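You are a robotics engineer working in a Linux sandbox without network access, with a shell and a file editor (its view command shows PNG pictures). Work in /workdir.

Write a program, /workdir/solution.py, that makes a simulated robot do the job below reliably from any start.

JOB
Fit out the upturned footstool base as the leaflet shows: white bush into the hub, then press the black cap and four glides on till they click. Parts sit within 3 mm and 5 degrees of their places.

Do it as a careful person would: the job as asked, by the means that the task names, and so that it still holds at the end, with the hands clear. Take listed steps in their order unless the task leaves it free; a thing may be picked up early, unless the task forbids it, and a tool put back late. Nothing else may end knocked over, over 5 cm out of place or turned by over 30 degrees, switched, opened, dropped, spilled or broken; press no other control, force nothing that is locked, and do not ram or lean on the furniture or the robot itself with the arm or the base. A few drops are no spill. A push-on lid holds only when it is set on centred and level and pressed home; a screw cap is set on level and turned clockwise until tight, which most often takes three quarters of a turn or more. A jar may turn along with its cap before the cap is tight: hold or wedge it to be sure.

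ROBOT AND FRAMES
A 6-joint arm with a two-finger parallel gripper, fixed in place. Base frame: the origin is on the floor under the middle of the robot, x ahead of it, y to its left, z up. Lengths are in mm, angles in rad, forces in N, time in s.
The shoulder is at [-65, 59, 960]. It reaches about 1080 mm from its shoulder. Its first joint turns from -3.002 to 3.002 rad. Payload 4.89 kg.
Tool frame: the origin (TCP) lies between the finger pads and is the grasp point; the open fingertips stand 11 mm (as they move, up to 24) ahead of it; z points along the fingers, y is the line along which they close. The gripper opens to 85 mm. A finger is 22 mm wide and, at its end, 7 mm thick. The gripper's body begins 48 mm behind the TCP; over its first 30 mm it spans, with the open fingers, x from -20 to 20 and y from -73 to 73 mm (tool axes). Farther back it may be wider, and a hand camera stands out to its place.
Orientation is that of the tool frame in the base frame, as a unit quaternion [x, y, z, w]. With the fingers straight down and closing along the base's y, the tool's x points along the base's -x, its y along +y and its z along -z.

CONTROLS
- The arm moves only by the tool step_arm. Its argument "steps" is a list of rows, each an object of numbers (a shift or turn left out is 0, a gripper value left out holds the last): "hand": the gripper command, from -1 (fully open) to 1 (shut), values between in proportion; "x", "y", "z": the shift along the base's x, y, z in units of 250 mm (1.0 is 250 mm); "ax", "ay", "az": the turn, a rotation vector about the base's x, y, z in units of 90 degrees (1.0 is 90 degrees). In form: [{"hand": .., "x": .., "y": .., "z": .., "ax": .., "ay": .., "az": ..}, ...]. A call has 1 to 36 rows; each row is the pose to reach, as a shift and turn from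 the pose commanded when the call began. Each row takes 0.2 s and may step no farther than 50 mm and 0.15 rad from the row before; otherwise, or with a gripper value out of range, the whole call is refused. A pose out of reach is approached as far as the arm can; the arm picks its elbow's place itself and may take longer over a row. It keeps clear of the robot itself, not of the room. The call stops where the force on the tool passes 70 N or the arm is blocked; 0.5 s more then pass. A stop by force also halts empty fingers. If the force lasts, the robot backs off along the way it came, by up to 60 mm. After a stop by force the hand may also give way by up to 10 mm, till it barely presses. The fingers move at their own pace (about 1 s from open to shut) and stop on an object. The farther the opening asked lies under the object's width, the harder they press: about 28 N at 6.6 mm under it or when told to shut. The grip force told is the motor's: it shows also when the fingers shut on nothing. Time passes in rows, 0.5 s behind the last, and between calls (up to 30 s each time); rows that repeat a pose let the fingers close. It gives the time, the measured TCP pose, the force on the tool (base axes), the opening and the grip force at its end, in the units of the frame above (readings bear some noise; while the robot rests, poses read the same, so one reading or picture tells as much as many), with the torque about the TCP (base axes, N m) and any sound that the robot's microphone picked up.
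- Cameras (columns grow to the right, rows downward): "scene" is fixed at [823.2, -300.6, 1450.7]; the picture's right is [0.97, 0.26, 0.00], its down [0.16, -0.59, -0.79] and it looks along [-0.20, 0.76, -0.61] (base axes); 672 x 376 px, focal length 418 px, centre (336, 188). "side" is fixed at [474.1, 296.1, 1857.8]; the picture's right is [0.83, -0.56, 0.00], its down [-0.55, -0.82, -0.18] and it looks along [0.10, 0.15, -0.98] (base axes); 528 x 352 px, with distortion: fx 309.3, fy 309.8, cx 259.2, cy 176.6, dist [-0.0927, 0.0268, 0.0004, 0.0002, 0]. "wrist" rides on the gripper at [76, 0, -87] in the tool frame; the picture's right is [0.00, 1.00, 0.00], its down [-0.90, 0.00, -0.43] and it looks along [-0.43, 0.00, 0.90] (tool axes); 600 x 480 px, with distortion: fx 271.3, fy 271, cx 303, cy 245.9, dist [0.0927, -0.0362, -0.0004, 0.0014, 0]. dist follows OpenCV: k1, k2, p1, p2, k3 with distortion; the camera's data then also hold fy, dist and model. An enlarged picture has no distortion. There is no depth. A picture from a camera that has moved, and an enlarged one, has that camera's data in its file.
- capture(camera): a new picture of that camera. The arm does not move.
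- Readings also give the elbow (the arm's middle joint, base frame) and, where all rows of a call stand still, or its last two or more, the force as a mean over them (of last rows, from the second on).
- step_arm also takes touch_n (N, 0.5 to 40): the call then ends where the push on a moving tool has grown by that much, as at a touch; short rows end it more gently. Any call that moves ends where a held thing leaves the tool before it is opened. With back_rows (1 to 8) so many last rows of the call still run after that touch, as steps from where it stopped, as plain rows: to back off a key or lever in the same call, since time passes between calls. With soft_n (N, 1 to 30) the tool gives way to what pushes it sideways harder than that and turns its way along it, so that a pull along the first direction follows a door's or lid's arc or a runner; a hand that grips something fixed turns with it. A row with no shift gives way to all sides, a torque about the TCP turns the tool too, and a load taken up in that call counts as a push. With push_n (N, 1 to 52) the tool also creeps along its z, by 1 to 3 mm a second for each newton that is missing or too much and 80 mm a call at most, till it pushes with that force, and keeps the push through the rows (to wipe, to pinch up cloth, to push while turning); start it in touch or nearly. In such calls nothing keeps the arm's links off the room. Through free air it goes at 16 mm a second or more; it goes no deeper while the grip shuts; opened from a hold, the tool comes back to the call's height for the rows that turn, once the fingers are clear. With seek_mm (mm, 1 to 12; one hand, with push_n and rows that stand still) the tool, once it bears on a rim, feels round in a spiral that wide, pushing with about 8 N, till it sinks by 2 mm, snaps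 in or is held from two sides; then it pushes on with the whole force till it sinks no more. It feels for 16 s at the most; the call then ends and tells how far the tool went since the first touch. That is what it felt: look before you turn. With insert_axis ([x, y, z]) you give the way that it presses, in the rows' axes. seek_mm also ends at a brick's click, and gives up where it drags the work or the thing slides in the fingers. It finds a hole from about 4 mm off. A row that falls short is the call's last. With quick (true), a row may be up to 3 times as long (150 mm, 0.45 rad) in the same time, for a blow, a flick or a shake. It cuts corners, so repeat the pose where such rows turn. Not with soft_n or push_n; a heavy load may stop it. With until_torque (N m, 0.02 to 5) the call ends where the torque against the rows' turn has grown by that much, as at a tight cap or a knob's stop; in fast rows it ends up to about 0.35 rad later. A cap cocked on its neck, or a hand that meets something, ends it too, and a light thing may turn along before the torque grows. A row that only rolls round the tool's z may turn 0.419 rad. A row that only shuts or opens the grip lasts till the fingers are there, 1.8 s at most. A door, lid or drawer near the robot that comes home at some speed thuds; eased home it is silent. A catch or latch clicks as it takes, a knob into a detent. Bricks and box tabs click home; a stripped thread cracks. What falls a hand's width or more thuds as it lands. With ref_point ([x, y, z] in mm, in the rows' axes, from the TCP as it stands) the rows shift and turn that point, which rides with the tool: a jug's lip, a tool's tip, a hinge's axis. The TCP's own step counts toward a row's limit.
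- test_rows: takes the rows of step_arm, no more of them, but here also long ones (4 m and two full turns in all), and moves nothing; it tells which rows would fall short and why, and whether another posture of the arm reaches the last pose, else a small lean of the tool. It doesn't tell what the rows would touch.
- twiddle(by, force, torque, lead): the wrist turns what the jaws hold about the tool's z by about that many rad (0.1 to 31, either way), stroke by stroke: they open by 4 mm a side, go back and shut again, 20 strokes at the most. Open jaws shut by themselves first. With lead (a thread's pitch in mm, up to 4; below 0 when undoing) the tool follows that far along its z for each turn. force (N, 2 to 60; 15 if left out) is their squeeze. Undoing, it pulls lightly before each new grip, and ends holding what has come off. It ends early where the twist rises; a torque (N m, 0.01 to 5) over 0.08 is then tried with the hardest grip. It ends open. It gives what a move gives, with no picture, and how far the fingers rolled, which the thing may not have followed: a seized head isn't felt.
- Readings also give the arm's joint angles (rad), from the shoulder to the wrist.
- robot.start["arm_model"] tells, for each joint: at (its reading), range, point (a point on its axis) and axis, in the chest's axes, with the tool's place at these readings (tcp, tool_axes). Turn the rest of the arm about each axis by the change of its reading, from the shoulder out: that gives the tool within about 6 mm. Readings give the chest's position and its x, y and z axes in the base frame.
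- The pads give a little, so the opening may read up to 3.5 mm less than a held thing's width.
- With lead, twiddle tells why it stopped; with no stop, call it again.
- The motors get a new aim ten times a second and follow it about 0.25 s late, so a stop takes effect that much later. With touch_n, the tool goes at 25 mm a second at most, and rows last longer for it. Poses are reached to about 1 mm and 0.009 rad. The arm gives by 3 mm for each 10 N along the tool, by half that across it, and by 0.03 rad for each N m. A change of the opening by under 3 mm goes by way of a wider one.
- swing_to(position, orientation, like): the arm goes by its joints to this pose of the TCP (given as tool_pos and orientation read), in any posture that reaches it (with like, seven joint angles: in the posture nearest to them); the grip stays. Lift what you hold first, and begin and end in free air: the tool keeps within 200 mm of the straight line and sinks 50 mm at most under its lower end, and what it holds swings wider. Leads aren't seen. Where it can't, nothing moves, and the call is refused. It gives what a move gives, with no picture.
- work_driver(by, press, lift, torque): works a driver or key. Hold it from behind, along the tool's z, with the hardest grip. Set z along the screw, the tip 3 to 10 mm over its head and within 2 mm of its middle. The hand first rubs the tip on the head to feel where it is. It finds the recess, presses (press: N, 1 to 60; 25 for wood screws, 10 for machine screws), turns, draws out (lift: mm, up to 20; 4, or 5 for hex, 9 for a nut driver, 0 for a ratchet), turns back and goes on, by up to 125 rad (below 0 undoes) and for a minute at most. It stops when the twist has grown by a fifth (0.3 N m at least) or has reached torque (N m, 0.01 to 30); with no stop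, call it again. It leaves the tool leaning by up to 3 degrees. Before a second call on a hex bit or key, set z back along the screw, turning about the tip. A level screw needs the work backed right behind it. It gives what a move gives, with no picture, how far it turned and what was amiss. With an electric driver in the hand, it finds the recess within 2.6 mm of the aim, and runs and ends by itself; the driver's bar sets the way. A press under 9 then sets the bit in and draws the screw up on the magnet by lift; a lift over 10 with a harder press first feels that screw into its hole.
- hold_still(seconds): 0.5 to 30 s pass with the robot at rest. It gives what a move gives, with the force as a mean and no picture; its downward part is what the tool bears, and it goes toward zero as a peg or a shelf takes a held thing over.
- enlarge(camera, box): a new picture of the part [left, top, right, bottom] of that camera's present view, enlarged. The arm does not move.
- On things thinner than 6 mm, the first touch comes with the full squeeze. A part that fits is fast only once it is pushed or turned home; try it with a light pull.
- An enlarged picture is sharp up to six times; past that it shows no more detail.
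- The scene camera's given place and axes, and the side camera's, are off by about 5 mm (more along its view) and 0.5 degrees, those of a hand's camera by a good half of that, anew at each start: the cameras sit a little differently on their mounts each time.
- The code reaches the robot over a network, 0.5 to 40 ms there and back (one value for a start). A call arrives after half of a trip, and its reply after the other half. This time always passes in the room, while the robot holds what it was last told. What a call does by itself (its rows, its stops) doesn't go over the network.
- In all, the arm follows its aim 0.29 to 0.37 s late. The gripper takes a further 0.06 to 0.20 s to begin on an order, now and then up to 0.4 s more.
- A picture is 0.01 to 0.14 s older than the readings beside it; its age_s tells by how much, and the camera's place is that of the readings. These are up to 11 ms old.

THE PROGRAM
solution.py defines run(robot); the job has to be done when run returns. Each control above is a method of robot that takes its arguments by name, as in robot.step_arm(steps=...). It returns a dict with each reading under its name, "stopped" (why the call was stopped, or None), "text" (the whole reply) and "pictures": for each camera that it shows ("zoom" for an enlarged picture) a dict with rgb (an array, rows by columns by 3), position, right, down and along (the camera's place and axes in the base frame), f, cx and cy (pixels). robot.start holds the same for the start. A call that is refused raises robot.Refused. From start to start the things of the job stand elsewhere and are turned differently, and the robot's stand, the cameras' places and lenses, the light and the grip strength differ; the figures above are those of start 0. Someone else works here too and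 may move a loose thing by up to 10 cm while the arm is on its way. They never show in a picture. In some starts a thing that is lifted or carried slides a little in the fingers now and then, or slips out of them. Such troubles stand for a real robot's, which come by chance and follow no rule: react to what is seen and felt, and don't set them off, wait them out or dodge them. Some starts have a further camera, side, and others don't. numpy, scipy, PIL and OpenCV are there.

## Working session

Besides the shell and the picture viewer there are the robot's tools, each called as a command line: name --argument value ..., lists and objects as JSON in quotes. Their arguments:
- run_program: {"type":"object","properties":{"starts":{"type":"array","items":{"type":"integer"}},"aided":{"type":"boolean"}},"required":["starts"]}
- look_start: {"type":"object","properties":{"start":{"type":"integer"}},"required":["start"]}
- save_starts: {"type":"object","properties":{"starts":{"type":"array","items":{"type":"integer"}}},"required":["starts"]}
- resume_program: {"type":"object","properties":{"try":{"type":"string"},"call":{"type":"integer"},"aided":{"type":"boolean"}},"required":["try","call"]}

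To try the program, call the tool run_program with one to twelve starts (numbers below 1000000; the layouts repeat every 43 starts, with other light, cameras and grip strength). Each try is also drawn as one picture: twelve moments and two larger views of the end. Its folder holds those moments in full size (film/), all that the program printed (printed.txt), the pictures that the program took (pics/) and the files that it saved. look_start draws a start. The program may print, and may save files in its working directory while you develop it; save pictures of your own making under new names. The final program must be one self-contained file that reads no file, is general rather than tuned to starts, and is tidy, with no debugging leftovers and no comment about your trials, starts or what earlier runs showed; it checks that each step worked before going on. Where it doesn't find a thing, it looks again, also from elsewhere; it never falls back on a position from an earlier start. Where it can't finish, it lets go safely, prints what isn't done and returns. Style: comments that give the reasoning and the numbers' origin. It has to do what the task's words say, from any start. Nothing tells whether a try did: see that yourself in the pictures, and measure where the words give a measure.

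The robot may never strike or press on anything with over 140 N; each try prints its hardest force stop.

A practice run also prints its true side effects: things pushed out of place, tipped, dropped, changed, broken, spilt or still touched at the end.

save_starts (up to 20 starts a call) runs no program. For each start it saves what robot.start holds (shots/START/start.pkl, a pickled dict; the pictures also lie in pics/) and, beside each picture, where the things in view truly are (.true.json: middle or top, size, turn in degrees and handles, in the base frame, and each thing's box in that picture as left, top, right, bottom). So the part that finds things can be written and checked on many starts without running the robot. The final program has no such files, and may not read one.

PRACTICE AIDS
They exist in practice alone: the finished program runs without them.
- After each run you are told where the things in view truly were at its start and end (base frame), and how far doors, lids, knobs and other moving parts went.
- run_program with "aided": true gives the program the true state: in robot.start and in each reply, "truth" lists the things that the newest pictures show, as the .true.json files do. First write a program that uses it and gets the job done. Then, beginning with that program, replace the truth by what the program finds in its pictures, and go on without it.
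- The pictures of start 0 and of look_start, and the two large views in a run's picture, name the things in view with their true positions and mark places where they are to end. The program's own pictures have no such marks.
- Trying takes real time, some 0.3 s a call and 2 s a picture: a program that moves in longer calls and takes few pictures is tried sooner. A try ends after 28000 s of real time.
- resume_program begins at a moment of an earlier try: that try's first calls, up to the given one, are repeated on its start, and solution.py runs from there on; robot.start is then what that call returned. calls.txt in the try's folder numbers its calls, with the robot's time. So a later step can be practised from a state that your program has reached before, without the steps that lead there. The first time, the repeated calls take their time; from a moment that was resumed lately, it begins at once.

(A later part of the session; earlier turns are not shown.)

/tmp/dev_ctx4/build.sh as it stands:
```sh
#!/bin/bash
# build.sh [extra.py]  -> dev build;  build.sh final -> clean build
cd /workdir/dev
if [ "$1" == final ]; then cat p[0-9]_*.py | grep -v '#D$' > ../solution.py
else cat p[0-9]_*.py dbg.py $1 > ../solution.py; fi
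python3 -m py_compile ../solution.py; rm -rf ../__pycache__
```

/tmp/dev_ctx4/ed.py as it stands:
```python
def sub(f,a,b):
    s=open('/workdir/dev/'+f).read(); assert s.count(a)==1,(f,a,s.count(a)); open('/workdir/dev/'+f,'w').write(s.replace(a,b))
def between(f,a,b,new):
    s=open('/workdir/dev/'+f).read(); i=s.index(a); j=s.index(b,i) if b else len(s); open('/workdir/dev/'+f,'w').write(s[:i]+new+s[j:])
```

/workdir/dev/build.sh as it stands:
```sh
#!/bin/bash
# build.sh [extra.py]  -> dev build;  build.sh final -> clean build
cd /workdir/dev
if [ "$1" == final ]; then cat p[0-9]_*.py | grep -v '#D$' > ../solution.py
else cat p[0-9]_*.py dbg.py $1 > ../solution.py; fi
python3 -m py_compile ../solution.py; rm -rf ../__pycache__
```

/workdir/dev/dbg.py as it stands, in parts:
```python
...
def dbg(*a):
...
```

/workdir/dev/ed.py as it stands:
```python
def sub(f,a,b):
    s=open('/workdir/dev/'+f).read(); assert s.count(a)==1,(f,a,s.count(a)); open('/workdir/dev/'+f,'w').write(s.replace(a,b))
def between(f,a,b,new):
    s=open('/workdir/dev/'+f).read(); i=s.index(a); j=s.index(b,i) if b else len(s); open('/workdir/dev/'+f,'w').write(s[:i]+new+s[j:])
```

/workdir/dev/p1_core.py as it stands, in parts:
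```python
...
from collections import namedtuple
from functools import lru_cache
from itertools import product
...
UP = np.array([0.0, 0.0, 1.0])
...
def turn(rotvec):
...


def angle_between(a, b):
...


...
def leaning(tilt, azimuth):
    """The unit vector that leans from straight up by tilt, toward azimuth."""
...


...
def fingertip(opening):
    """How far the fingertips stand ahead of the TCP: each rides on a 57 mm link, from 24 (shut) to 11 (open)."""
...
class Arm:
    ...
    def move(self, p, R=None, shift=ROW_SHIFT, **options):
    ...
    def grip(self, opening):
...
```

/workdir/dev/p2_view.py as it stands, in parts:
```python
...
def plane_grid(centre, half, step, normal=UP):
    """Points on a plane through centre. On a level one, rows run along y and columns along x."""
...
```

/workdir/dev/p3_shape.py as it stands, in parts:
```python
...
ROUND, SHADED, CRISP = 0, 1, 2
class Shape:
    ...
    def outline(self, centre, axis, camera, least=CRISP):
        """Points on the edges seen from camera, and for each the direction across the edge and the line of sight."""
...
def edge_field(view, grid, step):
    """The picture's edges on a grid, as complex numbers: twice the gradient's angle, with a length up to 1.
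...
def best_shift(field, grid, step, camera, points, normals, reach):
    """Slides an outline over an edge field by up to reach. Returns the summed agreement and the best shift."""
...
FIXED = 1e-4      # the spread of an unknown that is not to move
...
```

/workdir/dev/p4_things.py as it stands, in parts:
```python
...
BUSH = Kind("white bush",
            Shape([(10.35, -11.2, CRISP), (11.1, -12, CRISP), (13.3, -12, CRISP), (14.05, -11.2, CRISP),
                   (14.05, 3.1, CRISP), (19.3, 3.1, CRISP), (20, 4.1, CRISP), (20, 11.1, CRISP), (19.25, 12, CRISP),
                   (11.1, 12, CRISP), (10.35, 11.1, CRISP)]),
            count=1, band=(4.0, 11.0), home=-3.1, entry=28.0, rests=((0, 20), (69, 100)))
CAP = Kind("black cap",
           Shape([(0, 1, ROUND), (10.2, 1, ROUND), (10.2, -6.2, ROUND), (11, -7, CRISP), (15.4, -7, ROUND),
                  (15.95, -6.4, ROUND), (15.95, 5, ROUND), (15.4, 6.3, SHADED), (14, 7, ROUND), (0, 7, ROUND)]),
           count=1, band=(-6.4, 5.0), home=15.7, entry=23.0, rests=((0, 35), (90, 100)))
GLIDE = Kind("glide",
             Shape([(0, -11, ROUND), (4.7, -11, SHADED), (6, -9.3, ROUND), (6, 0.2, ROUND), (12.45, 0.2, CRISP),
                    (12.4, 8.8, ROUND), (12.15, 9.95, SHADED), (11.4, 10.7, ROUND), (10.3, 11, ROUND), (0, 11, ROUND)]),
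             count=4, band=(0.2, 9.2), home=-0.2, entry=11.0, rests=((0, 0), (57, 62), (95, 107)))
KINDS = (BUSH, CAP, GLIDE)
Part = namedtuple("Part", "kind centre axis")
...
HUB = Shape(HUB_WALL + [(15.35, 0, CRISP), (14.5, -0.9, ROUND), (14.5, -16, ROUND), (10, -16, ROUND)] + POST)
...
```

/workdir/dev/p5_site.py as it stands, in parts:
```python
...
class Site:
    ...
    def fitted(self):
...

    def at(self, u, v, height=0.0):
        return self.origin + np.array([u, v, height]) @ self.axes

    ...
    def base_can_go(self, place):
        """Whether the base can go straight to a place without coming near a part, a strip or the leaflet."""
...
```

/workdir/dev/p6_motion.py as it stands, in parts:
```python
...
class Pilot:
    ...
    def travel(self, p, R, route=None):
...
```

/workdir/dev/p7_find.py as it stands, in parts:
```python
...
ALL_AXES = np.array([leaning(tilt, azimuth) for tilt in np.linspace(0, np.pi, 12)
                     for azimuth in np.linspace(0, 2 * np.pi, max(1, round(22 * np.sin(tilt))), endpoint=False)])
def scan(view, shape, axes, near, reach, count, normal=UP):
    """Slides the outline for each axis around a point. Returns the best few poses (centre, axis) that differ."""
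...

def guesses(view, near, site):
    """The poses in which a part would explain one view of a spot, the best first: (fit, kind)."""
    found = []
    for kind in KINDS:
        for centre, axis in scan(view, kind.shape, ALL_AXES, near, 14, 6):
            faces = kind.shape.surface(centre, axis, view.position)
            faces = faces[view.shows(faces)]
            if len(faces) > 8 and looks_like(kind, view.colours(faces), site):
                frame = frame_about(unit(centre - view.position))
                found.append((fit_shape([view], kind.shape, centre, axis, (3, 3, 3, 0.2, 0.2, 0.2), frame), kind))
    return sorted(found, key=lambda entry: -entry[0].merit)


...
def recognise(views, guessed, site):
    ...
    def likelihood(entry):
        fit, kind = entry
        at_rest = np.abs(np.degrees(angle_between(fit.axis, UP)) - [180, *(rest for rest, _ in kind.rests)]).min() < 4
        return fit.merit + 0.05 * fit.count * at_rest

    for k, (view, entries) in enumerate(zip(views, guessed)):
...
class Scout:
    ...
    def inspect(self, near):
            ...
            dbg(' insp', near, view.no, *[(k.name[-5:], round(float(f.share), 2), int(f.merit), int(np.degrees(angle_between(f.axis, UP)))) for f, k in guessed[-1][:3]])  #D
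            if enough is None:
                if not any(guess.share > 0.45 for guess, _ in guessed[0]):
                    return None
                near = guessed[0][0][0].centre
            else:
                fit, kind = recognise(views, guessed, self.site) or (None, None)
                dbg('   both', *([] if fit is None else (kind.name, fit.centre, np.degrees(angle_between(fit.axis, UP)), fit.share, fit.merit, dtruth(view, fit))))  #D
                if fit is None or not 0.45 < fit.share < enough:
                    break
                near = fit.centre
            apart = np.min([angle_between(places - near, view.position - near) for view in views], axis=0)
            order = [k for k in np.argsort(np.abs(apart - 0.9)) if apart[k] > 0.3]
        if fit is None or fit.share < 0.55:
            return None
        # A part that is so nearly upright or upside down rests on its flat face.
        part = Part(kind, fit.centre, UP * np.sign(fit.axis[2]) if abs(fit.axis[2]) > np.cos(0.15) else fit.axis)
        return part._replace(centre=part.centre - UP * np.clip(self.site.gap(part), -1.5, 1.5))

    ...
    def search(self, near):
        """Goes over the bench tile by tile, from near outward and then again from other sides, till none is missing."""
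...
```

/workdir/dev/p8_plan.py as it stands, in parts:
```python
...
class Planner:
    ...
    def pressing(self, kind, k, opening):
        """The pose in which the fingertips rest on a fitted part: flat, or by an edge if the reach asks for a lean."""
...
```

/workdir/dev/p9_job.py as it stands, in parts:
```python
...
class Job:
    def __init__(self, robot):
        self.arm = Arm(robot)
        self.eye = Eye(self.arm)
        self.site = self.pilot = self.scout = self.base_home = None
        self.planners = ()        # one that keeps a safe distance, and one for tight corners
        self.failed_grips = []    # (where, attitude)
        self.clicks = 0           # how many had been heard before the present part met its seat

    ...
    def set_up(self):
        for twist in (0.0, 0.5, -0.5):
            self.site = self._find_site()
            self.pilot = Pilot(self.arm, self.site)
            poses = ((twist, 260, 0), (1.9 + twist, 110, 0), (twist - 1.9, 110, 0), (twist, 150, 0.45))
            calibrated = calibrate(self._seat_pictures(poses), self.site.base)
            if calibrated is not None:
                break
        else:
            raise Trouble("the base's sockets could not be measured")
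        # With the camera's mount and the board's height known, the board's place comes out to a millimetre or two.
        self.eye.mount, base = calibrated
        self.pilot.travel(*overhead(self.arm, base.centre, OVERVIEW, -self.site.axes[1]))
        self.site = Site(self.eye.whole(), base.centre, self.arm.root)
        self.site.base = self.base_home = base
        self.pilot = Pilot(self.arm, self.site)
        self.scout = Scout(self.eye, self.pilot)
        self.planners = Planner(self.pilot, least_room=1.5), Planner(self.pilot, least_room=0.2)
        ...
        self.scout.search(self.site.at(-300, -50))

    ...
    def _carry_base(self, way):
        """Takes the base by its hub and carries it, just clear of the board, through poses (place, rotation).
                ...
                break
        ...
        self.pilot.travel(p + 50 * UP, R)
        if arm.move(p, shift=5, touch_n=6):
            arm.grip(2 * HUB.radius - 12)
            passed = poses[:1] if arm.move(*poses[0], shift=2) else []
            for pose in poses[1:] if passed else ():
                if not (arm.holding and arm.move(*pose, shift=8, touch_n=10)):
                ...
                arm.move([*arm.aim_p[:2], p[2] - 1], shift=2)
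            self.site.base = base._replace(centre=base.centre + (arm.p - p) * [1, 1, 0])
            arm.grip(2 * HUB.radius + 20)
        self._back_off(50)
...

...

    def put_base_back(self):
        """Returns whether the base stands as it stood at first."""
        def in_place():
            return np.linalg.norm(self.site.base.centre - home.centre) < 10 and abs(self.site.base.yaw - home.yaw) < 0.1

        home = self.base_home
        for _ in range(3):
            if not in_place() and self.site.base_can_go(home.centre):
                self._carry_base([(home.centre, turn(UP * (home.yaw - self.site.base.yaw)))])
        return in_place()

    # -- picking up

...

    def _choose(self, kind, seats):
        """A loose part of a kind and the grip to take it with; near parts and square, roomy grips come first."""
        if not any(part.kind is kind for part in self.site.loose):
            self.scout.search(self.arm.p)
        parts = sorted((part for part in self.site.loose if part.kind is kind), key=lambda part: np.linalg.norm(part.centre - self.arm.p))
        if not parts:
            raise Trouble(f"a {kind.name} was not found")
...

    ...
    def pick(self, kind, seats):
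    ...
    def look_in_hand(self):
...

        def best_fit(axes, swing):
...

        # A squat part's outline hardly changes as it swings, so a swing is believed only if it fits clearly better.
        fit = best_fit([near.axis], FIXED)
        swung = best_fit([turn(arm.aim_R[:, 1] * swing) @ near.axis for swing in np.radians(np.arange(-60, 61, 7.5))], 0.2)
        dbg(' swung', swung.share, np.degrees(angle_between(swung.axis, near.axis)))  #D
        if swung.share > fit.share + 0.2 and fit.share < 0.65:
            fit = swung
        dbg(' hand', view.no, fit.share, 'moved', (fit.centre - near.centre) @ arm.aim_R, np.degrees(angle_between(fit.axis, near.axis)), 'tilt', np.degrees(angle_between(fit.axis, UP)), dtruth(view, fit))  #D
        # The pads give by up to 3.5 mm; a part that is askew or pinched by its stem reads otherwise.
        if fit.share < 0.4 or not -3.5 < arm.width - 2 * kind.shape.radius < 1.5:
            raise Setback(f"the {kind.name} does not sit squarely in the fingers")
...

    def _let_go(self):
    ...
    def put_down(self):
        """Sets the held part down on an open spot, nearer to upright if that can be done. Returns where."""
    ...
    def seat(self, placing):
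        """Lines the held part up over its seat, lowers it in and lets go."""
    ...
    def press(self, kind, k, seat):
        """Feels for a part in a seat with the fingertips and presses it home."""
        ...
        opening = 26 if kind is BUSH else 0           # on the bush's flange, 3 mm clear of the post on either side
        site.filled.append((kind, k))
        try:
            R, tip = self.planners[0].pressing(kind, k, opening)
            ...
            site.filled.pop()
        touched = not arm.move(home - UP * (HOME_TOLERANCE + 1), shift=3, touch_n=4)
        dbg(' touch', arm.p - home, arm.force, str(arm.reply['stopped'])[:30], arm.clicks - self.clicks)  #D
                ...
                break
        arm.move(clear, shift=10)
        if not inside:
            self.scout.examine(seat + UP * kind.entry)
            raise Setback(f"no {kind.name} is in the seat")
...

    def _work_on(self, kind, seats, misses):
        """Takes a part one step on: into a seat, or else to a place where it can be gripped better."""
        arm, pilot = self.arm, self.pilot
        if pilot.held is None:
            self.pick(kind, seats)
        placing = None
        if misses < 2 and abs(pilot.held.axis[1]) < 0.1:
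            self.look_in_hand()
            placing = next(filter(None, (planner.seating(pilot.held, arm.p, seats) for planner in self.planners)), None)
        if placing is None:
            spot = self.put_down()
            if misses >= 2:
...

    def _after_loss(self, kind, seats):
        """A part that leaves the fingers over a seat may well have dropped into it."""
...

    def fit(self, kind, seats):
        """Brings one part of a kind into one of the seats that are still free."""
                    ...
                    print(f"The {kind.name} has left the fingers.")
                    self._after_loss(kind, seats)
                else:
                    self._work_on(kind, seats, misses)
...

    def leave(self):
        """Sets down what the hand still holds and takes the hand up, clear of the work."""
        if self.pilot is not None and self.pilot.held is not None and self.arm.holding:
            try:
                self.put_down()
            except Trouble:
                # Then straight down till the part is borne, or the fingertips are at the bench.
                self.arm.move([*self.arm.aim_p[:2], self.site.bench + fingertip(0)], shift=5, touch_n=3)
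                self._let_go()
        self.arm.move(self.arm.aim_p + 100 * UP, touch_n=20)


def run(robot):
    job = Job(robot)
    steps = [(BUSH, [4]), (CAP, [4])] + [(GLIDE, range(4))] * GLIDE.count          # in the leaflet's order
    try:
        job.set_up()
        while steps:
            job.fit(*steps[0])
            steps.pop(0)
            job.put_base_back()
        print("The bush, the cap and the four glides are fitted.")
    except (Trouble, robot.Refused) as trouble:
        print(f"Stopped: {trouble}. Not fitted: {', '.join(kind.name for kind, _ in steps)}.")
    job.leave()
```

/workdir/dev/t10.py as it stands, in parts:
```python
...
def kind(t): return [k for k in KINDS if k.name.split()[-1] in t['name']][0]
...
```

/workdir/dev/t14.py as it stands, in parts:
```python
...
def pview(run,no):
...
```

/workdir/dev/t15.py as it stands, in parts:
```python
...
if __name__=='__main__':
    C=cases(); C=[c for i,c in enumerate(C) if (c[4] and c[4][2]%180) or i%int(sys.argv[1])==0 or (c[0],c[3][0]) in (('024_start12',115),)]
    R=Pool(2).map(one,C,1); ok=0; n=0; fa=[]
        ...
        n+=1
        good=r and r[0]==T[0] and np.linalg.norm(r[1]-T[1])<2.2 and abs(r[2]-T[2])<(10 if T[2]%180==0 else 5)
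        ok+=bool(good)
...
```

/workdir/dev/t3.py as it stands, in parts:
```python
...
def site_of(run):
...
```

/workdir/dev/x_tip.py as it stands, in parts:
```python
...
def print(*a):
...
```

```bash
cd /workdir/dev; sed -i "s/r\[0\]==T\[0\]/r[0][-3:]==T[0][-3:]/" t15.py
python3 - <<'E'
from ed import *
sub('p7_find.py','''    for kind in KINDS:
        for centre, axis in scan(view, kind.shape, ALL_AXES, near, 14, 6):
''','''    for kind in KINDS:
        lying = [leaning(rest, azimuth) for rest, _ in np.radians(kind.rests[1:]) for azimuth in np.arange(30) * np.pi / 15]
        for centre, axis in scan(view, kind.shape, ALL_AXES, near, 14, 5) + scan(view, kind.shape, lying, near, 14, 3):
''')
E
cat > t16.py <<'E'
from t15 import *
run='024_start12'; S=site_of(run); tr=np.array([-0.83,  0.16,  0.54])
for no,near in ((115,[330.43, 614.64, 751.73]),(116,[337.78, 617.45, 751.05]),(118,[337.57, 617.45, 759.38]),(119,[337.2, 618.23, 755.2]),(120,[338.53, 618.39, 751.3])):
    v=pview(run,no); near=np.array(near)
    print(no,[(k.name[-3:],round(float(f.share),2),int(f.merit),int(np.degrees(angle_between(f.axis,UP))),int(np.degrees(angle_between(f.axis,tr)))) for f,k in guesses(v,near,S)[:9]])
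    grid=plane_grid(near,41,0.7); field=edge_field(v,grid,0.7)
    P,N=GLIDE.shape.outline(near,tr,v.position,SHADED); a,sh=best_shift(field,grid,0.7,v.position,P,N,14); print('   true agreement',a/len(P),len(P),sh)
    sc=[]
    for ax in ALL_AXES:
        P,N=GLIDE.shape.outline(near,ax,v.position,SHADED); a,sh=best_shift(field,grid,0.7,v.position,P,N,14); sc.append((round(float(a-0.2*len(P)),1),round(float(a/len(P)),2),int(np.degrees(angle_between(ax,tr)))))
    print('   ',sorted(sc)[::-1][:6])
E
python3 t16.py
```

```text
115 [('ide', 0.85, 36, 5, 52), ('ide', 0.75, 23, 28, 46), ('ide', 0.7, 20, 57, 0), ('ide', 0.7, 18, 29, 67), ('ide', 0.67, 16, 50, 13), ('ide', 0.56, 7, 105, 163), ('ide', 0.47, -4, 149, 112), ('ide', 0.45, -7, 156, 114), ('ush', 0.45, -23, 142, 156)]
   true agreement 0.5583363 102 [11.9  1.4  0. ]
    [(46.9, 0.62, 41), (46.2, 0.67, 57), (44.2, 0.66, 47), (42.6, 0.64, 53), (41.3, 0.65, 63), (39.1, 0.5, 116)]
116 [('ide', 0.8, 32, 57, 0), ('ide', 0.64, 13, 31, 88), ('ide', 0.59, 12, 130, 73), ('ide', 0.57, 6, 6, 61), ('ide', 0.55, 5, 56, 93), ('ide', 0.55, 5, 41, 88), ('cap', 0.53, 3, 90, 33), ('cap', 0.52, 2, 60, 117), ('cap', 0.51, 1, 90, 36)]
   true agreement 0.6236216 106 [ 4.9 -0.7  0. ]
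    [(35.1, 0.47, 73), (32.1, 0.53, 73), (31.9, 0.52, 89), (29.8, 0.51, 88), (29.3, 0.5, 91), (29.1, 0.51, 83)]
118 [('ide', 0.79, 33, 17, 56), ('ide', 0.79, 27, 12, 69), ('ide', 0.78, 27, 2, 57), ('ide', 0.76, 24, 32, 67), ('ide', 0.68, 18, 57, 4), ('ide', 0.62, 12, 51, 99), ('ide', 0.63, 12, 51, 72), ('ide', 0.58, 10, 150, 95), ('ush', 0.47, -13, 147, 115)]
   true agreement 0.6663152 102 [ 3.5 -3.5  0. ]
    [(57.6, 0.72, 53), (54.0, 0.75, 57), (51.3, 0.6, 91), (50.5, 0.7, 68), (44.3, 0.67, 52), (43.9, 0.68, 73)]
119 [('ide', 0.74, 30, 100, 50), ('ide', 0.76, 27, 57, 0), ('ide', 0.62, 16, 94, 47), ('ide', 0.51, 1, 70, 119), ('ide', 0.49, 0, 11, 57), ('ide', 0.48, -2, 153, 103), ('ide', 0.48, -2, 34, 87), ('cap', 0.47, -3, 83, 81), ('ide', 0.37, -17, 142, 108)]
   true agreement 0.5223587 107 [6.3 1.4 0. ]
    [(36.9, 0.49, 98), (32.2, 0.51, 88), (30.1, 0.44, 48), (29.4, 0.44, 107), (29.0, 0.42, 106), (28.8, 0.5, 63)]
120 [('ide', 0.77, 29, 26, 36), ('ide', 0.72, 25, 26, 34), ('ide', 0.76, 23, 57, 0), ('ide', 0.64, 14, 17, 75), ('ide', 0.6, 12, 147, 148), ('ide', 0.58, 7, 61, 16), ('ide', 0.54, 3, 28, 75), ('ide', 0.52, 1, 57, 55), ('ush', 0.42, -25, 76, 24)]
   true agreement 0.6330028 90 [ 3.5 -0.7  0. ]
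    [(52.1, 0.73, 41), (51.5, 0.74, 47), (51.2, 0.66, 27), (49.3, 0.58, 142), (48.0, 0.71, 25), (45.3, 0.55, 138)]
```

```bash
cd /workdir/dev; time python3 t15.py 4
```

```text
BAD 024_start18 [38, 39] glide 0 None
BAD 024_start18 [101, 102]  bush 0 None
BAD 024_start18 [175, 176] glide 180 None
BAD 024_start18 [178, 179] glide 57 None
BAD 024_start18 [182, 183] glide 57 None
BAD 024_start18 [194, 195] glide 57 None
BAD 025_start21 [182, 183] glide 95 ('glide', np.float64(2.3), 94, 0.78)
53 60 false [0.13, 0.28, 0.3, 0.56, 0.75, 0.84, 0.85] time 4.365937190719798
real	2m54.771s
user	5m40.948s
sys	0m0.554s
```

```bash
cd /workdir; grep -n -E ' insp .* (38|39|101|102|178|179) ' -A1 runs/024_start18/dbg.txt | cut -c1-170 | head -20; grep -c calib runs/024_start18/dbg.txt; ls runs/024_start18/pics | grep json | grep -v -E '^000|scene|side' | wc -l; grep -E 'insp|spots|hand|pre|seat' runs/024_start18/dbg.txt | tail -1
```

```text
21: insp [898.63, 317.14, 759.48] 38 ('glide', 0.98, 42, 1) ('glide', 0.85, 38, 31) ('glide', 0.73, 29, 179)
22: insp [897.77, 312.23, 762.13] 39 ('glide', 0.87, 41, 28) ('glide', 0.92, 37, 0) ('glide', 0.7, 25, 179)
23-   both glide [897.57, 311.98, 762.55] 0.62 0.93 78.0 TRUE glide d=[0.6, -0.0, 0.5] tilt 0
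--
118: insp [507.97, 551.83, 766.87] 101 (' bush', 0.96, 143, 0) (' bush', 0.89, 115, 16) (' bush', 0.89, 113, 16)
119: insp [503.14, 548.19, 762.83] 102 (' bush', 0.97, 155, 0) (' bush', 0.66, 48, 26) (' bush', 0.62, 40, 61)
120-   both white bush [503.34, 547.99, 763.4] 0.09 0.97 301.0 TRUE  bush d=[0.3, -0.0, 0.4] tilt 0
--
365: insp [621.85, 541.03, 759.48] 178 ('glide', 0.79, 30, 58) ('glide', 0.72, 28, 124) ('glide', 0.65, 15, 23)
366: insp [615.56, 537.31, 767.06] 179 ('glide', 0.78, 30, 57) ('glide', 0.72, 27, 124) ('glide', 0.63, 11, 35)
367-   both glide [615.66, 537.37, 766.65] 57.7 0.84 70.0 TRUE glide d=[-0.3, 0.4, 0.6] tilt 57
1
211
 press 14 [-0.71, -0.13, -0.15] [-0.7, -0.4, 1.4] stopped in row 5: the force on 1
```

```bash
cd /workdir/dev; python3 - <<'E'
from ed import *
sub('p7_find.py','''def guesses(view, near, site):''','''def at_rest(kind, axis, tolerance):
    """Whether a part with this axis would lie still on level ground, to within tolerance degrees."""
    return np.abs(np.degrees(angle_between(axis, UP)) - [180, *(rest for rest, _ in kind.rests)]).min() < tolerance


def guesses(view, near, site):''')
sub('p7_find.py','''        at_rest = np.abs(np.degrees(angle_between(fit.axis, UP)) - [180, *(rest for rest, _ in kind.rests)]).min() < 4
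        return fit.merit + 0.05 * fit.count * at_rest
''','''        return fit.merit + 0.05 * fit.count * at_rest(kind, fit.axis, 4)
''')
sub('p7_find.py','''                if fit is None or not 0.45 < fit.share < enough:
                    break
''','''                # A part that seems to lean on something is more often misjudged, so it needs better evidence.
                if fit is None or not 0.4 < fit.share < enough + 0.15 * (not at_rest(kind, fit.axis, 9)):
                    break
''')
between('p9_job.py','        # A squat part\'s outline hardly',"        dbg(' hand'",'''        # A squat part's outline hardly changes as it swings, so a swing is believed only if it fits clearly better.
        fit = best_fit([near.axis], FIXED)
        for widest, least_share in ((15, 0.6), (60, 0.75)):
            if fit.share < 0.65:
                swings = np.radians(np.arange(-widest, widest + 1, 7.5))
                swung = best_fit([turn(arm.aim_R[:, 1] * swing) @ near.axis for swing in swings], 0.2)
                dbg(' swung', swung.share, np.degrees(angle_between(swung.axis, near.axis)), fit.share)  #D
                fit = swung if swung.share > max(least_share, fit.share + 0.15) else fit
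''')
sub('p9_job.py','''        self.site = self.pilot = self.scout = self.base_home = None
''','''        self.site = self.pilot = self.scout = None
        self.base_home = None     # while the base is shifted, how it stood before
''')
sub('p9_job.py','''        self.site.base = self.base_home = base
''','''        self.site.base = base
''')
sub('p9_job.py','''        if arm.move(p, shift=5, touch_n=6):
            arm.grip(2 * HUB.radius - 12)
''','''        if arm.move(p, shift=5, touch_n=6):
            self.base_home = self.base_home or base
            arm.grip(2 * HUB.radius - 12)
''')
between('p9_job.py','    def put_base_back','    # -- picking up','''    def put_base_back(self):
        """Stands a shifted base where it stood before, unless a part still lies in the way."""
        for attempts_left in (3, 2, 1, 0) if self.base_home else ():
            home, base = self.base_home, self.site.base
            if np.linalg.norm(base.centre - home.centre) < 10 and abs(base.yaw - home.yaw) < 0.1:
                self.base_home = None
                return
            if attempts_left and self.site.base_can_go(home.centre):
                with suppress(Setback):
                    self._carry_base([(home.centre, turn(UP * (home.yaw - base.yaw)))])

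''')
sub('p1_core.py','from functools import','from contextlib import suppress\nfrom functools import')
between('p9_job.py','        site.filled.append((kind, k))\n        try:',"        touched = not",'''        site.loose.append(Part(kind, seat + UP * kind.home, UP))          # loose, until it has been felt to be home
        R, tip = self.planners[0].pressing(kind, k, opening)
        home = seat + UP * (kind.home + kind.shape.high) - R @ tip
        clear = home + UP * (kind.entry - kind.home + 15)
        arm.grip(opening)
        self.pilot.travel(clear, R)
''')
sub('p9_job.py','''        arm.move(clear, shift=10)
        if not inside:''','''        arm.move(clear, shift=10)
        site.loose.pop()
        if not inside:''')
between('p9_job.py','    def leave(self)',None,'''    def leave(self):
        """Sets down what the hand still holds, puts the base back and takes the hand up, clear of the work."""
        arm = self.arm
        if self.pilot is not None and self.pilot.held is not None and arm.holding:
            try:
                self.put_down()
            except Trouble:
                # Then straight down till the part is borne, or the fingertips are at the bench.
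                arm.move([*arm.aim_p[:2], self.site.bench + fingertip(0)], shift=5, touch_n=3)
                self._let_go()
        with suppress(Trouble):
            self.put_base_back()
        if self.base_home is not None:
            print("The base could not be put back where it stood.")
        arm.move(arm.aim_p + 100 * UP, touch_n=20)


def run(robot):
    job = Job(robot)
    steps = [(BUSH, [4]), (CAP, [4])] + [(GLIDE, range(4))] * GLIDE.count          # in the leaflet's order
    try:
        job.set_up()
        while steps:
            job.fit(*steps[0])
            steps.pop(0)
            job.put_base_back()
        print("The bush, the cap and the four glides are fitted.")
    except (Trouble, robot.Refused) as trouble:
        print(f"Stopped: {trouble}. Not fitted: {', '.join(kind.name for kind, _ in steps) or 'none'}.")
    finally:
        job.leave()
''')
E
grep -n 'self.pilot.held' p9_job.py | head -30; ./build.sh; rm -rf ../runs/00* ../runs/01[0-7]*; ls ../runs | wc -l
```

```text
250:        self.pilot.held = held
271:        arm, kind = self.arm, self.pilot.held.kind
272:        near = in_world(self.pilot.held, arm.p, arm.aim_R)
292:        self.pilot.held = in_tool(Part(kind, fit.centre, fit.axis), arm.p, arm.aim_R)
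295:        self.pilot.held = None
303:        held, spots = self.pilot.held, self.planners[0].free_spots(None)
328:        arm, kind, R = self.arm, self.pilot.held.kind, placing.R
331:        self.pilot.travel(top + UP * kind.entry - R @ (self.pilot.held.centre + [8, 0, 45]), R)
335:            R = righted(R, self.pilot.held)
337:            if angle_between(R[:, 2], -UP) > EASY_LEAN + 0.15 or not arm.reaches(above - R @ self.pilot.held.centre, R):
339:            self.pilot.travel(above - R @ self.pilot.held.centre, R)
340:            arm.trim(above - R @ self.pilot.held.centre)
342:            part = in_world(self.pilot.held, arm.p, R)
409:        self.pilot.held, self.clicks = None, self.arm.clicks
420:                if self.pilot.held is not None and not self.arm.holding:
430:            misses = misses + 1 if self.pilot.held is not None else 0
436:        if self.pilot is not None and self.pilot.held is not None and arm.holding:
23
```

```bash
cd /workdir/dev; python3 - <<'E'
from ed import *
sub('p9_job.py','''        if not any(part.kind is kind for part in self.site.loose):
            self.scout.search(self.arm.p)
        parts = sorted((part for part in self.site.loose if part.kind is kind), key=lambda part: np.linalg.norm(part.centre - self.arm.p))
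''','''        parts = sorted(self.site.loose_of(kind), key=lambda part: np.linalg.norm(part.centre - self.arm.p))
''')
sub('p5_site.py','''    def at(self, u, v, height=0.0):''','''    def loose_of(self, kind):
        return [part for part in self.loose if part.kind is kind]

    def at(self, u, v, height=0.0):''')
sub('p9_job.py','''        if pilot.held is None:
            self.pick(kind, seats)
        placing = None
''','''        if pilot.held is None:
            if not self.site.loose_of(kind):
                self.scout.search(arm.p)
            if not self.site.loose_of(kind) and self._feel_for(kind, seats):
                return
            self.pick(kind, seats)
        placing = None
''')
between('p9_job.py','    def _after_loss','    def fit(self','')
sub('p9_job.py','''    def _work_on(self''','''    def _feel_for(self, kind, seats):
        """A lost part may have dropped into a seat. Presses it home if so, and returns whether there was one."""
        self.clicks = self.arm.clicks
        for k in seats:
            with suppress(Setback):
                self.press(kind, k, self.site.base.seat(k))
                return True
        return False

    def _work_on(self''')
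sub('p9_job.py','''                    self._after_loss(kind, seats)
''','''                    self.pilot.held = None
                    self._feel_for(kind, [k for k in seats if np.hypot(*(self.site.base.seat(k) - self.arm.p)[:2]) < 40])
''')
E
./build.sh x_drop.py
```

```text
(no output)
```

run_program --starts '[4,5,37,10,22,15]' --aided true

```text
start 4: the program ran to its end; ended at 714 s after 492 calls; force stops 0; side effects: none; picture: runs/026_start4/film.png
truly, at the start (base frame, mm): white hub bush middle [553.0, 529.0, 763.0], turned -178.0 degrees; black post cap middle [882.0, 162.0, 758.0], turned 30.0 degrees; grey foot glide middle [486.0, 474.0, 762.0], turned 16.0 degrees; grey foot glide middle [356.0, 462.0, 762.0], turned 134.0 degrees; grey foot glide middle [802.0, 112.0, 762.0], turned 69.0 degrees; grey foot glide middle [791.0, 170.0, 762.0], turned 180.0 degrees; footstool base middle [629.0, 304.0, 799.0], turned -45.0 degrees; footstool job board middle [629.0, 304.0, 753.0], turned -45.0 degrees
truly, at the end (base frame, mm): white hub bush middle [629.0, 304.0, 822.0], turned 169.0 degrees; black post cap middle [629.0, 304.0, 841.0], turned 37.0 degrees; grey foot glide middle [629.0, 441.0, 847.0], turned -21.0 degrees; grey foot glide middle [492.0, 304.0, 847.0], turned 105.0 degrees; grey foot glide middle [629.0, 167.0, 847.0], turned -96.0 degrees; grey foot glide middle [766.0, 304.0, 847.0], turned 129.0 degrees; footstool base middle [629.0, 304.0, 799.0], turned -45.0 degrees; footstool job board middle [629.0, 304.0, 753.0], turned -45.0 degrees
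The bush, the cap and the four glides are fitted.

start 5: the program ran to its end; ended at 642 s after 437 calls; force stops 0; side effects: none; picture: runs/026_start5/film.png
truly, at the start (base frame, mm): white hub bush middle [488.0, 648.0, 763.0], turned 95.0 degrees; black post cap middle [822.0, 323.0, 758.0], turned -10.0 degrees; grey foot glide middle [392.0, 682.0, 762.0], turned 18.0 degrees; grey foot glide middle [454.0, 716.0, 762.0], turned -31.0 degrees; grey foot glide middle [703.0, 310.0, 762.0], turned 144.0 degrees; grey foot glide middle [723.0, 174.0, 762.0], turned -58.0 degrees
truly, at the end (base frame, mm): white hub bush middle [559.0, 445.0, 822.0], turned 90.0 degrees; black post cap middle [558.0, 446.0, 842.0], turned 5.0 degrees; grey foot glide middle [559.0, 583.0, 847.0], turned 2.0 degrees; grey foot glide middle [422.0, 446.0, 847.0], turned -44.0 degrees; grey foot glide middle [696.0, 446.0, 847.0], turned 162.0 degrees; grey foot glide middle [559.0, 309.0, 847.0], turned -43.0 degrees; footstool base middle [559.0, 446.0, 799.0], turned -45.0 degrees; footstool job board middle [559.0, 445.0, 753.0], turned -45.0 degrees; footstool leaflet middle [751.0, 678.0, 873.0], turned -47.0 degrees
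The bush, the cap and the four glides are fitted.

start 37: the program ran to its end; ended at 876 s after 570 calls; force stops 0; side effects: none; picture: runs/026_start37/film.png
truly, at the start (base frame, mm): white hub bush middle [459.0, 599.0, 763.0], turned 18.0 degrees; black post cap middle [872.0, 239.0, 754.0], turned -123.0 degrees; grey foot glide middle [558.0, 681.0, 762.0], turned -52.0 degrees; grey foot glide middle [479.0, 817.0, 751.0], turned 161.0 degrees; grey foot glide middle [905.0, 298.0, 762.0], turned -50.0 degrees; grey foot glide middle [776.0, 230.0, 762.0], turned -158.0 degrees; footstool base middle [700.0, 516.0, 799.0], turned -45.0 degrees; footstool job board middle [700.0, 516.0, 753.0], turned -45.0 degrees
truly, at the end (base frame, mm): white hub bush middle [700.0, 516.0, 822.0], turned -165.0 degrees; black post cap middle [700.0, 516.0, 841.0], turned -91.0 degrees; grey foot glide middle [563.0, 516.0, 847.0], turned -70.0 degrees; grey foot glide middle [700.0, 653.0, 847.0], turned -47.0 degrees; grey foot glide middle [700.0, 379.0, 847.0], turned -37.0 degrees; grey foot glide middle [837.0, 516.0, 847.0], turned -135.0 degrees; footstool base middle [700.0, 516.0, 799.0], turned -45.0 degrees; footstool job board middle [700.0, 516.0, 753.0], turned -45.0 degrees; footstool leaflet middle [888.0, 785.0, 873.0], turned -46.0 degrees
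The bush, the cap and the four glides are fitted.

start 10: the program ran to its end; ended at 868 s after 547 calls; force stops 0; side effects: none; picture: runs/026_start10/film.png
truly, at the start (base frame, mm): white hub bush middle [339.0, 583.0, 763.0], turned 14.0 degrees; black post cap middle [914.0, 383.0, 758.0], turned 115.0 degrees; grey foot glide middle [366.0, 475.0, 762.0], turned 164.0 degrees; grey foot glide middle [442.0, 638.0, 763.0], turned -155.0 degrees; grey foot glide middle [769.0, 206.0, 762.0], turned 91.0 degrees; grey foot glide middle [825.0, 233.0, 762.0], turned 48.0 degrees; footstool base middle [629.0, 445.0, 799.0], turned -45.0 degrees; footstool job board middle [629.0, 445.0, 753.0], turned -45.0 degrees
truly, at the end (base frame, mm): white hub bush middle [630.0, 445.0, 822.0], turned -15.0 degrees; black post cap middle [629.0, 446.0, 841.0], turned 132.0 degrees; grey foot glide middle [492.0, 446.0, 847.0], turned 32.0 degrees; grey foot glide middle [630.0, 583.0, 847.0], turned -179.0 degrees; grey foot glide middle [766.0, 446.0, 847.0], turned 56.0 degrees; grey foot glide middle [629.0, 309.0, 847.0], turned 81.0 degrees; footstool base middle [629.0, 446.0, 799.0], turned -45.0 degrees; footstool job board middle [629.0, 446.0, 753.0], turned -45.0 degrees
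The bush, the cap and the four glides are fitted.

start 22: the program ran to its end; ended at 1084 s after 704 calls; force stops 0; side effects: none; picture: runs/026_start22/film.png
truly, at the start (base frame, mm): white hub bush middle [607.0, 620.0, 763.0], turned 9.0 degrees; black post cap middle [820.0, 187.0, 758.0], turned 141.0 degrees; grey foot glide middle [415.0, 696.0, 751.0], turned 77.0 degrees; grey foot glide middle [350.0, 528.0, 762.0], turned 160.0 degrees; grey foot glide middle [857.0, 225.0, 762.0], turned -117.0 degrees; grey foot glide middle [903.0, 250.0, 762.0], turned -19.0 degrees; footstool base middle [665.0, 410.0, 799.0], turned -45.0 degrees
truly, at the end (base frame, mm): white hub bush middle [665.0, 410.0, 822.0], turned -115.0 degrees; black post cap middle [665.0, 410.0, 841.0], turned 161.0 degrees; grey foot glide middle [665.0, 547.0, 847.0], turned 113.0 degrees; grey foot glide middle [528.0, 410.0, 847.0], turned 147.0 degrees; grey foot glide middle [802.0, 410.0, 847.0], turned -104.0 degrees; grey foot glide middle [665.0, 273.0, 847.0], turned -19.0 degrees; footstool base middle [665.0, 410.0, 799.0], turned -45.0 degrees; footstool leaflet middle [777.0, 708.0, 873.0], turned -47.0 degrees; footstool job board middle [665.0, 410.0, 753.0], turned -45.0 degrees
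The bush, the cap and the four glides are fitted.

start 15: the program ran to its end; ended at 788 s after 550 calls; force stops 0; side effects: none; picture: runs/026_start15/film.png
truly, at the start (base frame, mm): white hub bush middle [425.0, 508.0, 763.0], turned -11.0 degrees; black post cap middle [634.0, 188.0, 754.0], turned -150.0 degrees; grey foot glide middle [336.0, 528.0, 762.0], turned 130.0 degrees; grey foot glide middle [330.0, 602.0, 751.0], turned 24.0 degrees; grey foot glide middle [887.0, 248.0, 751.0], turned -157.0 degrees; grey foot glide middle [703.0, 232.0, 762.0], turned -76.0 degrees; footstool base middle [629.0, 445.0, 799.0], turned -45.0 degrees
truly, at the end (base frame, mm): white hub bush middle [630.0, 444.0, 822.0], turned -20.0 degrees; black post cap middle [629.0, 444.0, 841.0], turned -130.0 degrees; grey foot glide middle [492.0, 445.0, 847.0], turned 91.0 degrees; grey foot glide middle [631.0, 581.0, 847.0], turned 8.0 degrees; grey foot glide middle [628.0, 307.0, 847.0], turned 112.0 degrees; grey foot glide middle [766.0, 442.0, 847.0], turned -177.0 degrees; footstool base middle [629.0, 444.0, 799.0], turned -46.0 degrees; footstool leaflet middle [847.0, 659.0, 873.0], turned -49.0 degrees; footstool job board middle [629.0, 445.0, 753.0], turned -45.0 degrees
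The bush, the cap and the four glides are fitted.
```

```bash
cd /workdir; for d in runs/026*; do echo "== $d"; grep -E '^(SETB|ROOM|TIP|base ag| carried| lift)' $d/dbg.txt | grep -v test | uniq -c | sed 's/^ *1 //' | cut -c1-110; grep -E '^ press' $d/dbg.txt | awk '{printf "%s/%s/%s ", $2,$5,$NF}'; echo; done; rm -f runs/02[56]*/v*.pkl
```

```text
== runs/026_start10
14/-0.52]/0 14/-0.37]/1 14/-0.17]/1 14/-0.17]/1 14/-0.07]/1 14/-0.07]/1 
== runs/026_start15
SETBACK the glide was not gripped
SETBACK the glide is not where it was
14/0.24]/0 14/0.39]/1 14/0.39]/1 14/0.59]/1 14/0.59]/1 14/0.59]/1 
== runs/026_start22
SETBACK the black cap is not where it was
14/-0.76]/0 14/-0.2]/1 14/-0.0]/1 14/-0.2]/1 14/-0.0]/1 14/-0.4]/1 
== runs/026_start37
SETBACK the white bush was not gripped
SETBACK the arm was stopped on its way (stopped in row 3: the held thing left the tool; the commanded pose is 
14/-0.16]/0 14/-0.0]/1 14/0.3]/1 14/0.12]/1 14/0.3]/1 14/-0.09]/1 
== runs/026_start4
SETBACK the glide has swung in the fingers
14/-0.37]/0 14/-0.21]/1 14/-0.01]/1 14/-0.21]/1 14/-0.21]/1 14/-0.31]/1 
== runs/026_start5
14/-0.48]/0 14/1.28]/1 14/0.08]/1 14/0.08]/1 14/0.08]/1 14/0.18]/1 
```

```bash
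cd /workdir; dev/build.sh final; wc -l solution.py; awk 'length>120{print FILENAME":"FNR": "length}' dev/p[0-9]_*.py | wc -l; for f in dev/p[0-9]_*.py; do grep -v '#D$' $f | awk -v f=$f 'length>120{print f": "$0}'; done; python3 -m pyflakes solution.py 2>&1 | head
```

```text
1846 solution.py
49
dev/p1_core.py:                 poses.append((at, self.rolled(at, unit(R0[:, 2] + t * (R[:, 2] - R0[:, 2])), roll0 + t * (roll1 - roll0))))
dev/p2_view.py:             cv2.circle(self.depths, middle.tolist(), int((balls[k, 3] + 1) * self.focal[0] / depths[k]), float(depths[k]), -1)
dev/p4_things.py: BUSHED_HUB = Shape(HUB_WALL + [(19.3, 0, ROUND), (20, 1, CRISP), (20, 8, CRISP), (19.25, 8.9, CRISP), (11.1, 8.9, CRISP),
dev/p5_site.py:     ring = tube_outline(near + UP * RING_HEIGHT + RING_RADIUS * outward, np.cross(UP, outward), TUBE_RADIUS, view.position)
dev/p5_site.py:         distances = [self.ground_distance(points), self.leaflet_distance(points), BENCH_HALF - np.abs(self.local(points)[0])]
dev/p5_site.py:         return np.all(gaps >= np.minimum(6, gaps[0] - 1)) and np.min(self.leaflet_distance(balls[:, :3]) - balls[:, 3]) > 10
dev/p6_motion.py:             balls = np.concatenate([balls, np.pad(held.kind.shape.rim_points(held.centre, held.axis), ((0, 0), (0, 1)))])
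dev/p6_motion.py:         """A pose that puts the camera at a place, with the point in the part of the picture that the hand leaves free."""
dev/p6_motion.py:         for pointing in [-UP] + [-leaning(tilt, azimuth) for tilt in (0.2, 0.4, 0.6) for azimuth in np.arange(8) * np.pi / 4]:
dev/p6_motion.py:                         options.append((3 * angle_between(pointing, -UP) + 0.5 * roll_change + abs(right) / along, p, R))
dev/p7_find.py:         lying = [leaning(rest, azimuth) for rest, _ in np.radians(kind.rests[1:]) for azimuth in np.arange(30) * np.pi / 15]
dev/p7_find.py:         places = np.array([near + 240 * leaning(tilt, azimuth) for tilt in (0.55, 0.25) for azimuth in np.arange(10) * np.pi / 5])
dev/p7_find.py:                 or any(np.linalg.norm(np.cross(part.centre - spot, sight_line)) < 18 for part in self.site.loose + self.site.fitted)
dev/p7_find.py:                     cameras = [tile + 360 * unit(np.array([*slant, 1]) @ site.axes + k * inward) for k in (0, 0.25, 0.5, 0.8)]
dev/p7_find.py:                     # Parts are seldom less round than 0.27 and stains seldom more; fainter spots wait for the last tile.
dev/p8_plan.py: # ---------------------------------------------------------------------------------------------- choosing grips and places
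dev/p8_plan.py: POINTINGS = [-UP] + [-leaning(tilt, azimuth) for tilt in np.linspace(0.15, 0.9, 6) for azimuth in np.arange(12) * np.pi / 6]
dev/p8_plan.py:                 contacts.append((0.03 * abs(x) + 0.07 * short + 1.5 * (1 - covered), Part(kind, contact - middle * axis, axis)))
dev/p8_plan.py:         return resting, max(0, max(hand_drop(R, w) for w in (width, width + LETTING_GO)) + (R @ held.centre)[2] + 2 - resting)
dev/p8_plan.py:     """Grips that close on a part any way round, good only for fetching it out of a corner: (cost, attitude, held part)."""
dev/p8_plan.py:         """The best way to bring a held part from source into one of the seats, or the first that costs less than enough."""
dev/p8_plan.py:                     cost = detour + 0.03 * short + self._cost(centre - R @ held.centre, R, width, width + LETTING_GO, enough=2)
dev/p8_plan.py:         return tilt < 0.6 or any(np.isfinite(self._cost(part.centre - 28 * pointing, attitude(side, pointing), width, width, without))
dev/p8_plan.py:                     cost = way_cost + spot_cost + self._cost(part.centre - R @ held.centre, R, width, width + LETTING_GO, without, 2)
dev/p8_plan.py:         """The grips that leave room for the fingertips and the housings, the cheapest first. It spares most full checks."""
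dev/p8_plan.py:                           + sum(np.linalg.norm(R - other) < 0.7 for other in tried), R, held) for cost, R, held in grips),
dev/p8_plan.py:         """The best of some grips on a loose part from which it can be seated or set down. None if all cost over limit."""
dev/p9_job.py:             self.pilot.travel(*overhead(self.arm, base.seat(4), height, turn(UP * azimuth) @ (self.arm.root - base.centre), lean))
dev/p9_job.py:             views += [self.eye.close(base.seat(k), 90) for k in range(5) if whole.shows(SOCKET.rim_points(base.seat(k), UP)).all()]
dev/p9_job.py:         """Checks the base's place from above. This is coarser than the calibration, so small differences do not count."""
dev/p9_job.py:                 twist = (found.yaw - known.yaw + np.pi / 4) % (np.pi / 2) - np.pi / 4          # the sockets keep their numbers
dev/p9_job.py:                     for earlier in passed[::-1] if arm.holding else ():          # it has met something: the same way back
dev/p9_job.py:         for place in sorted((site.at(u, v) for u in range(-120, 121, 20) for v in range(-100, 81, 20)), key=worth, reverse=True):
dev/p9_job.py:             if worth(place) > worth(site.base.centre) + 15 and site.base_can_go(place) and self._carry_base([(place, np.eye(3))]):
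dev/p9_job.py:         """Tips a part off the base's plate onto the board, and stands the base where it was. Returns whether it could."""
dev/p9_job.py:         edge = max(base.yaw + np.pi / 4 * np.array([1, 3, 5, 7]), key=lambda azimuth: heading(azimuth) @ (part.centre - base.centre))
dev/p9_job.py:             return max((fit_shape([view], kind.shape, *start, (3, 1, 3, FIXED, swing, FIXED), arm.aim_R) for start in starts),
dev/p9_job.py:             arm.move(home - UP * force / 1.75, shift=2, touch_n=force)          # the arm gives by 0.3 mm for each newton
dev/p9_job.py:                     self._feel_for(kind, [k for k in seats if np.hypot(*(self.site.base.seat(k) - self.arm.p)[:2]) < 40])
python3.13: No module named pyflakes
```

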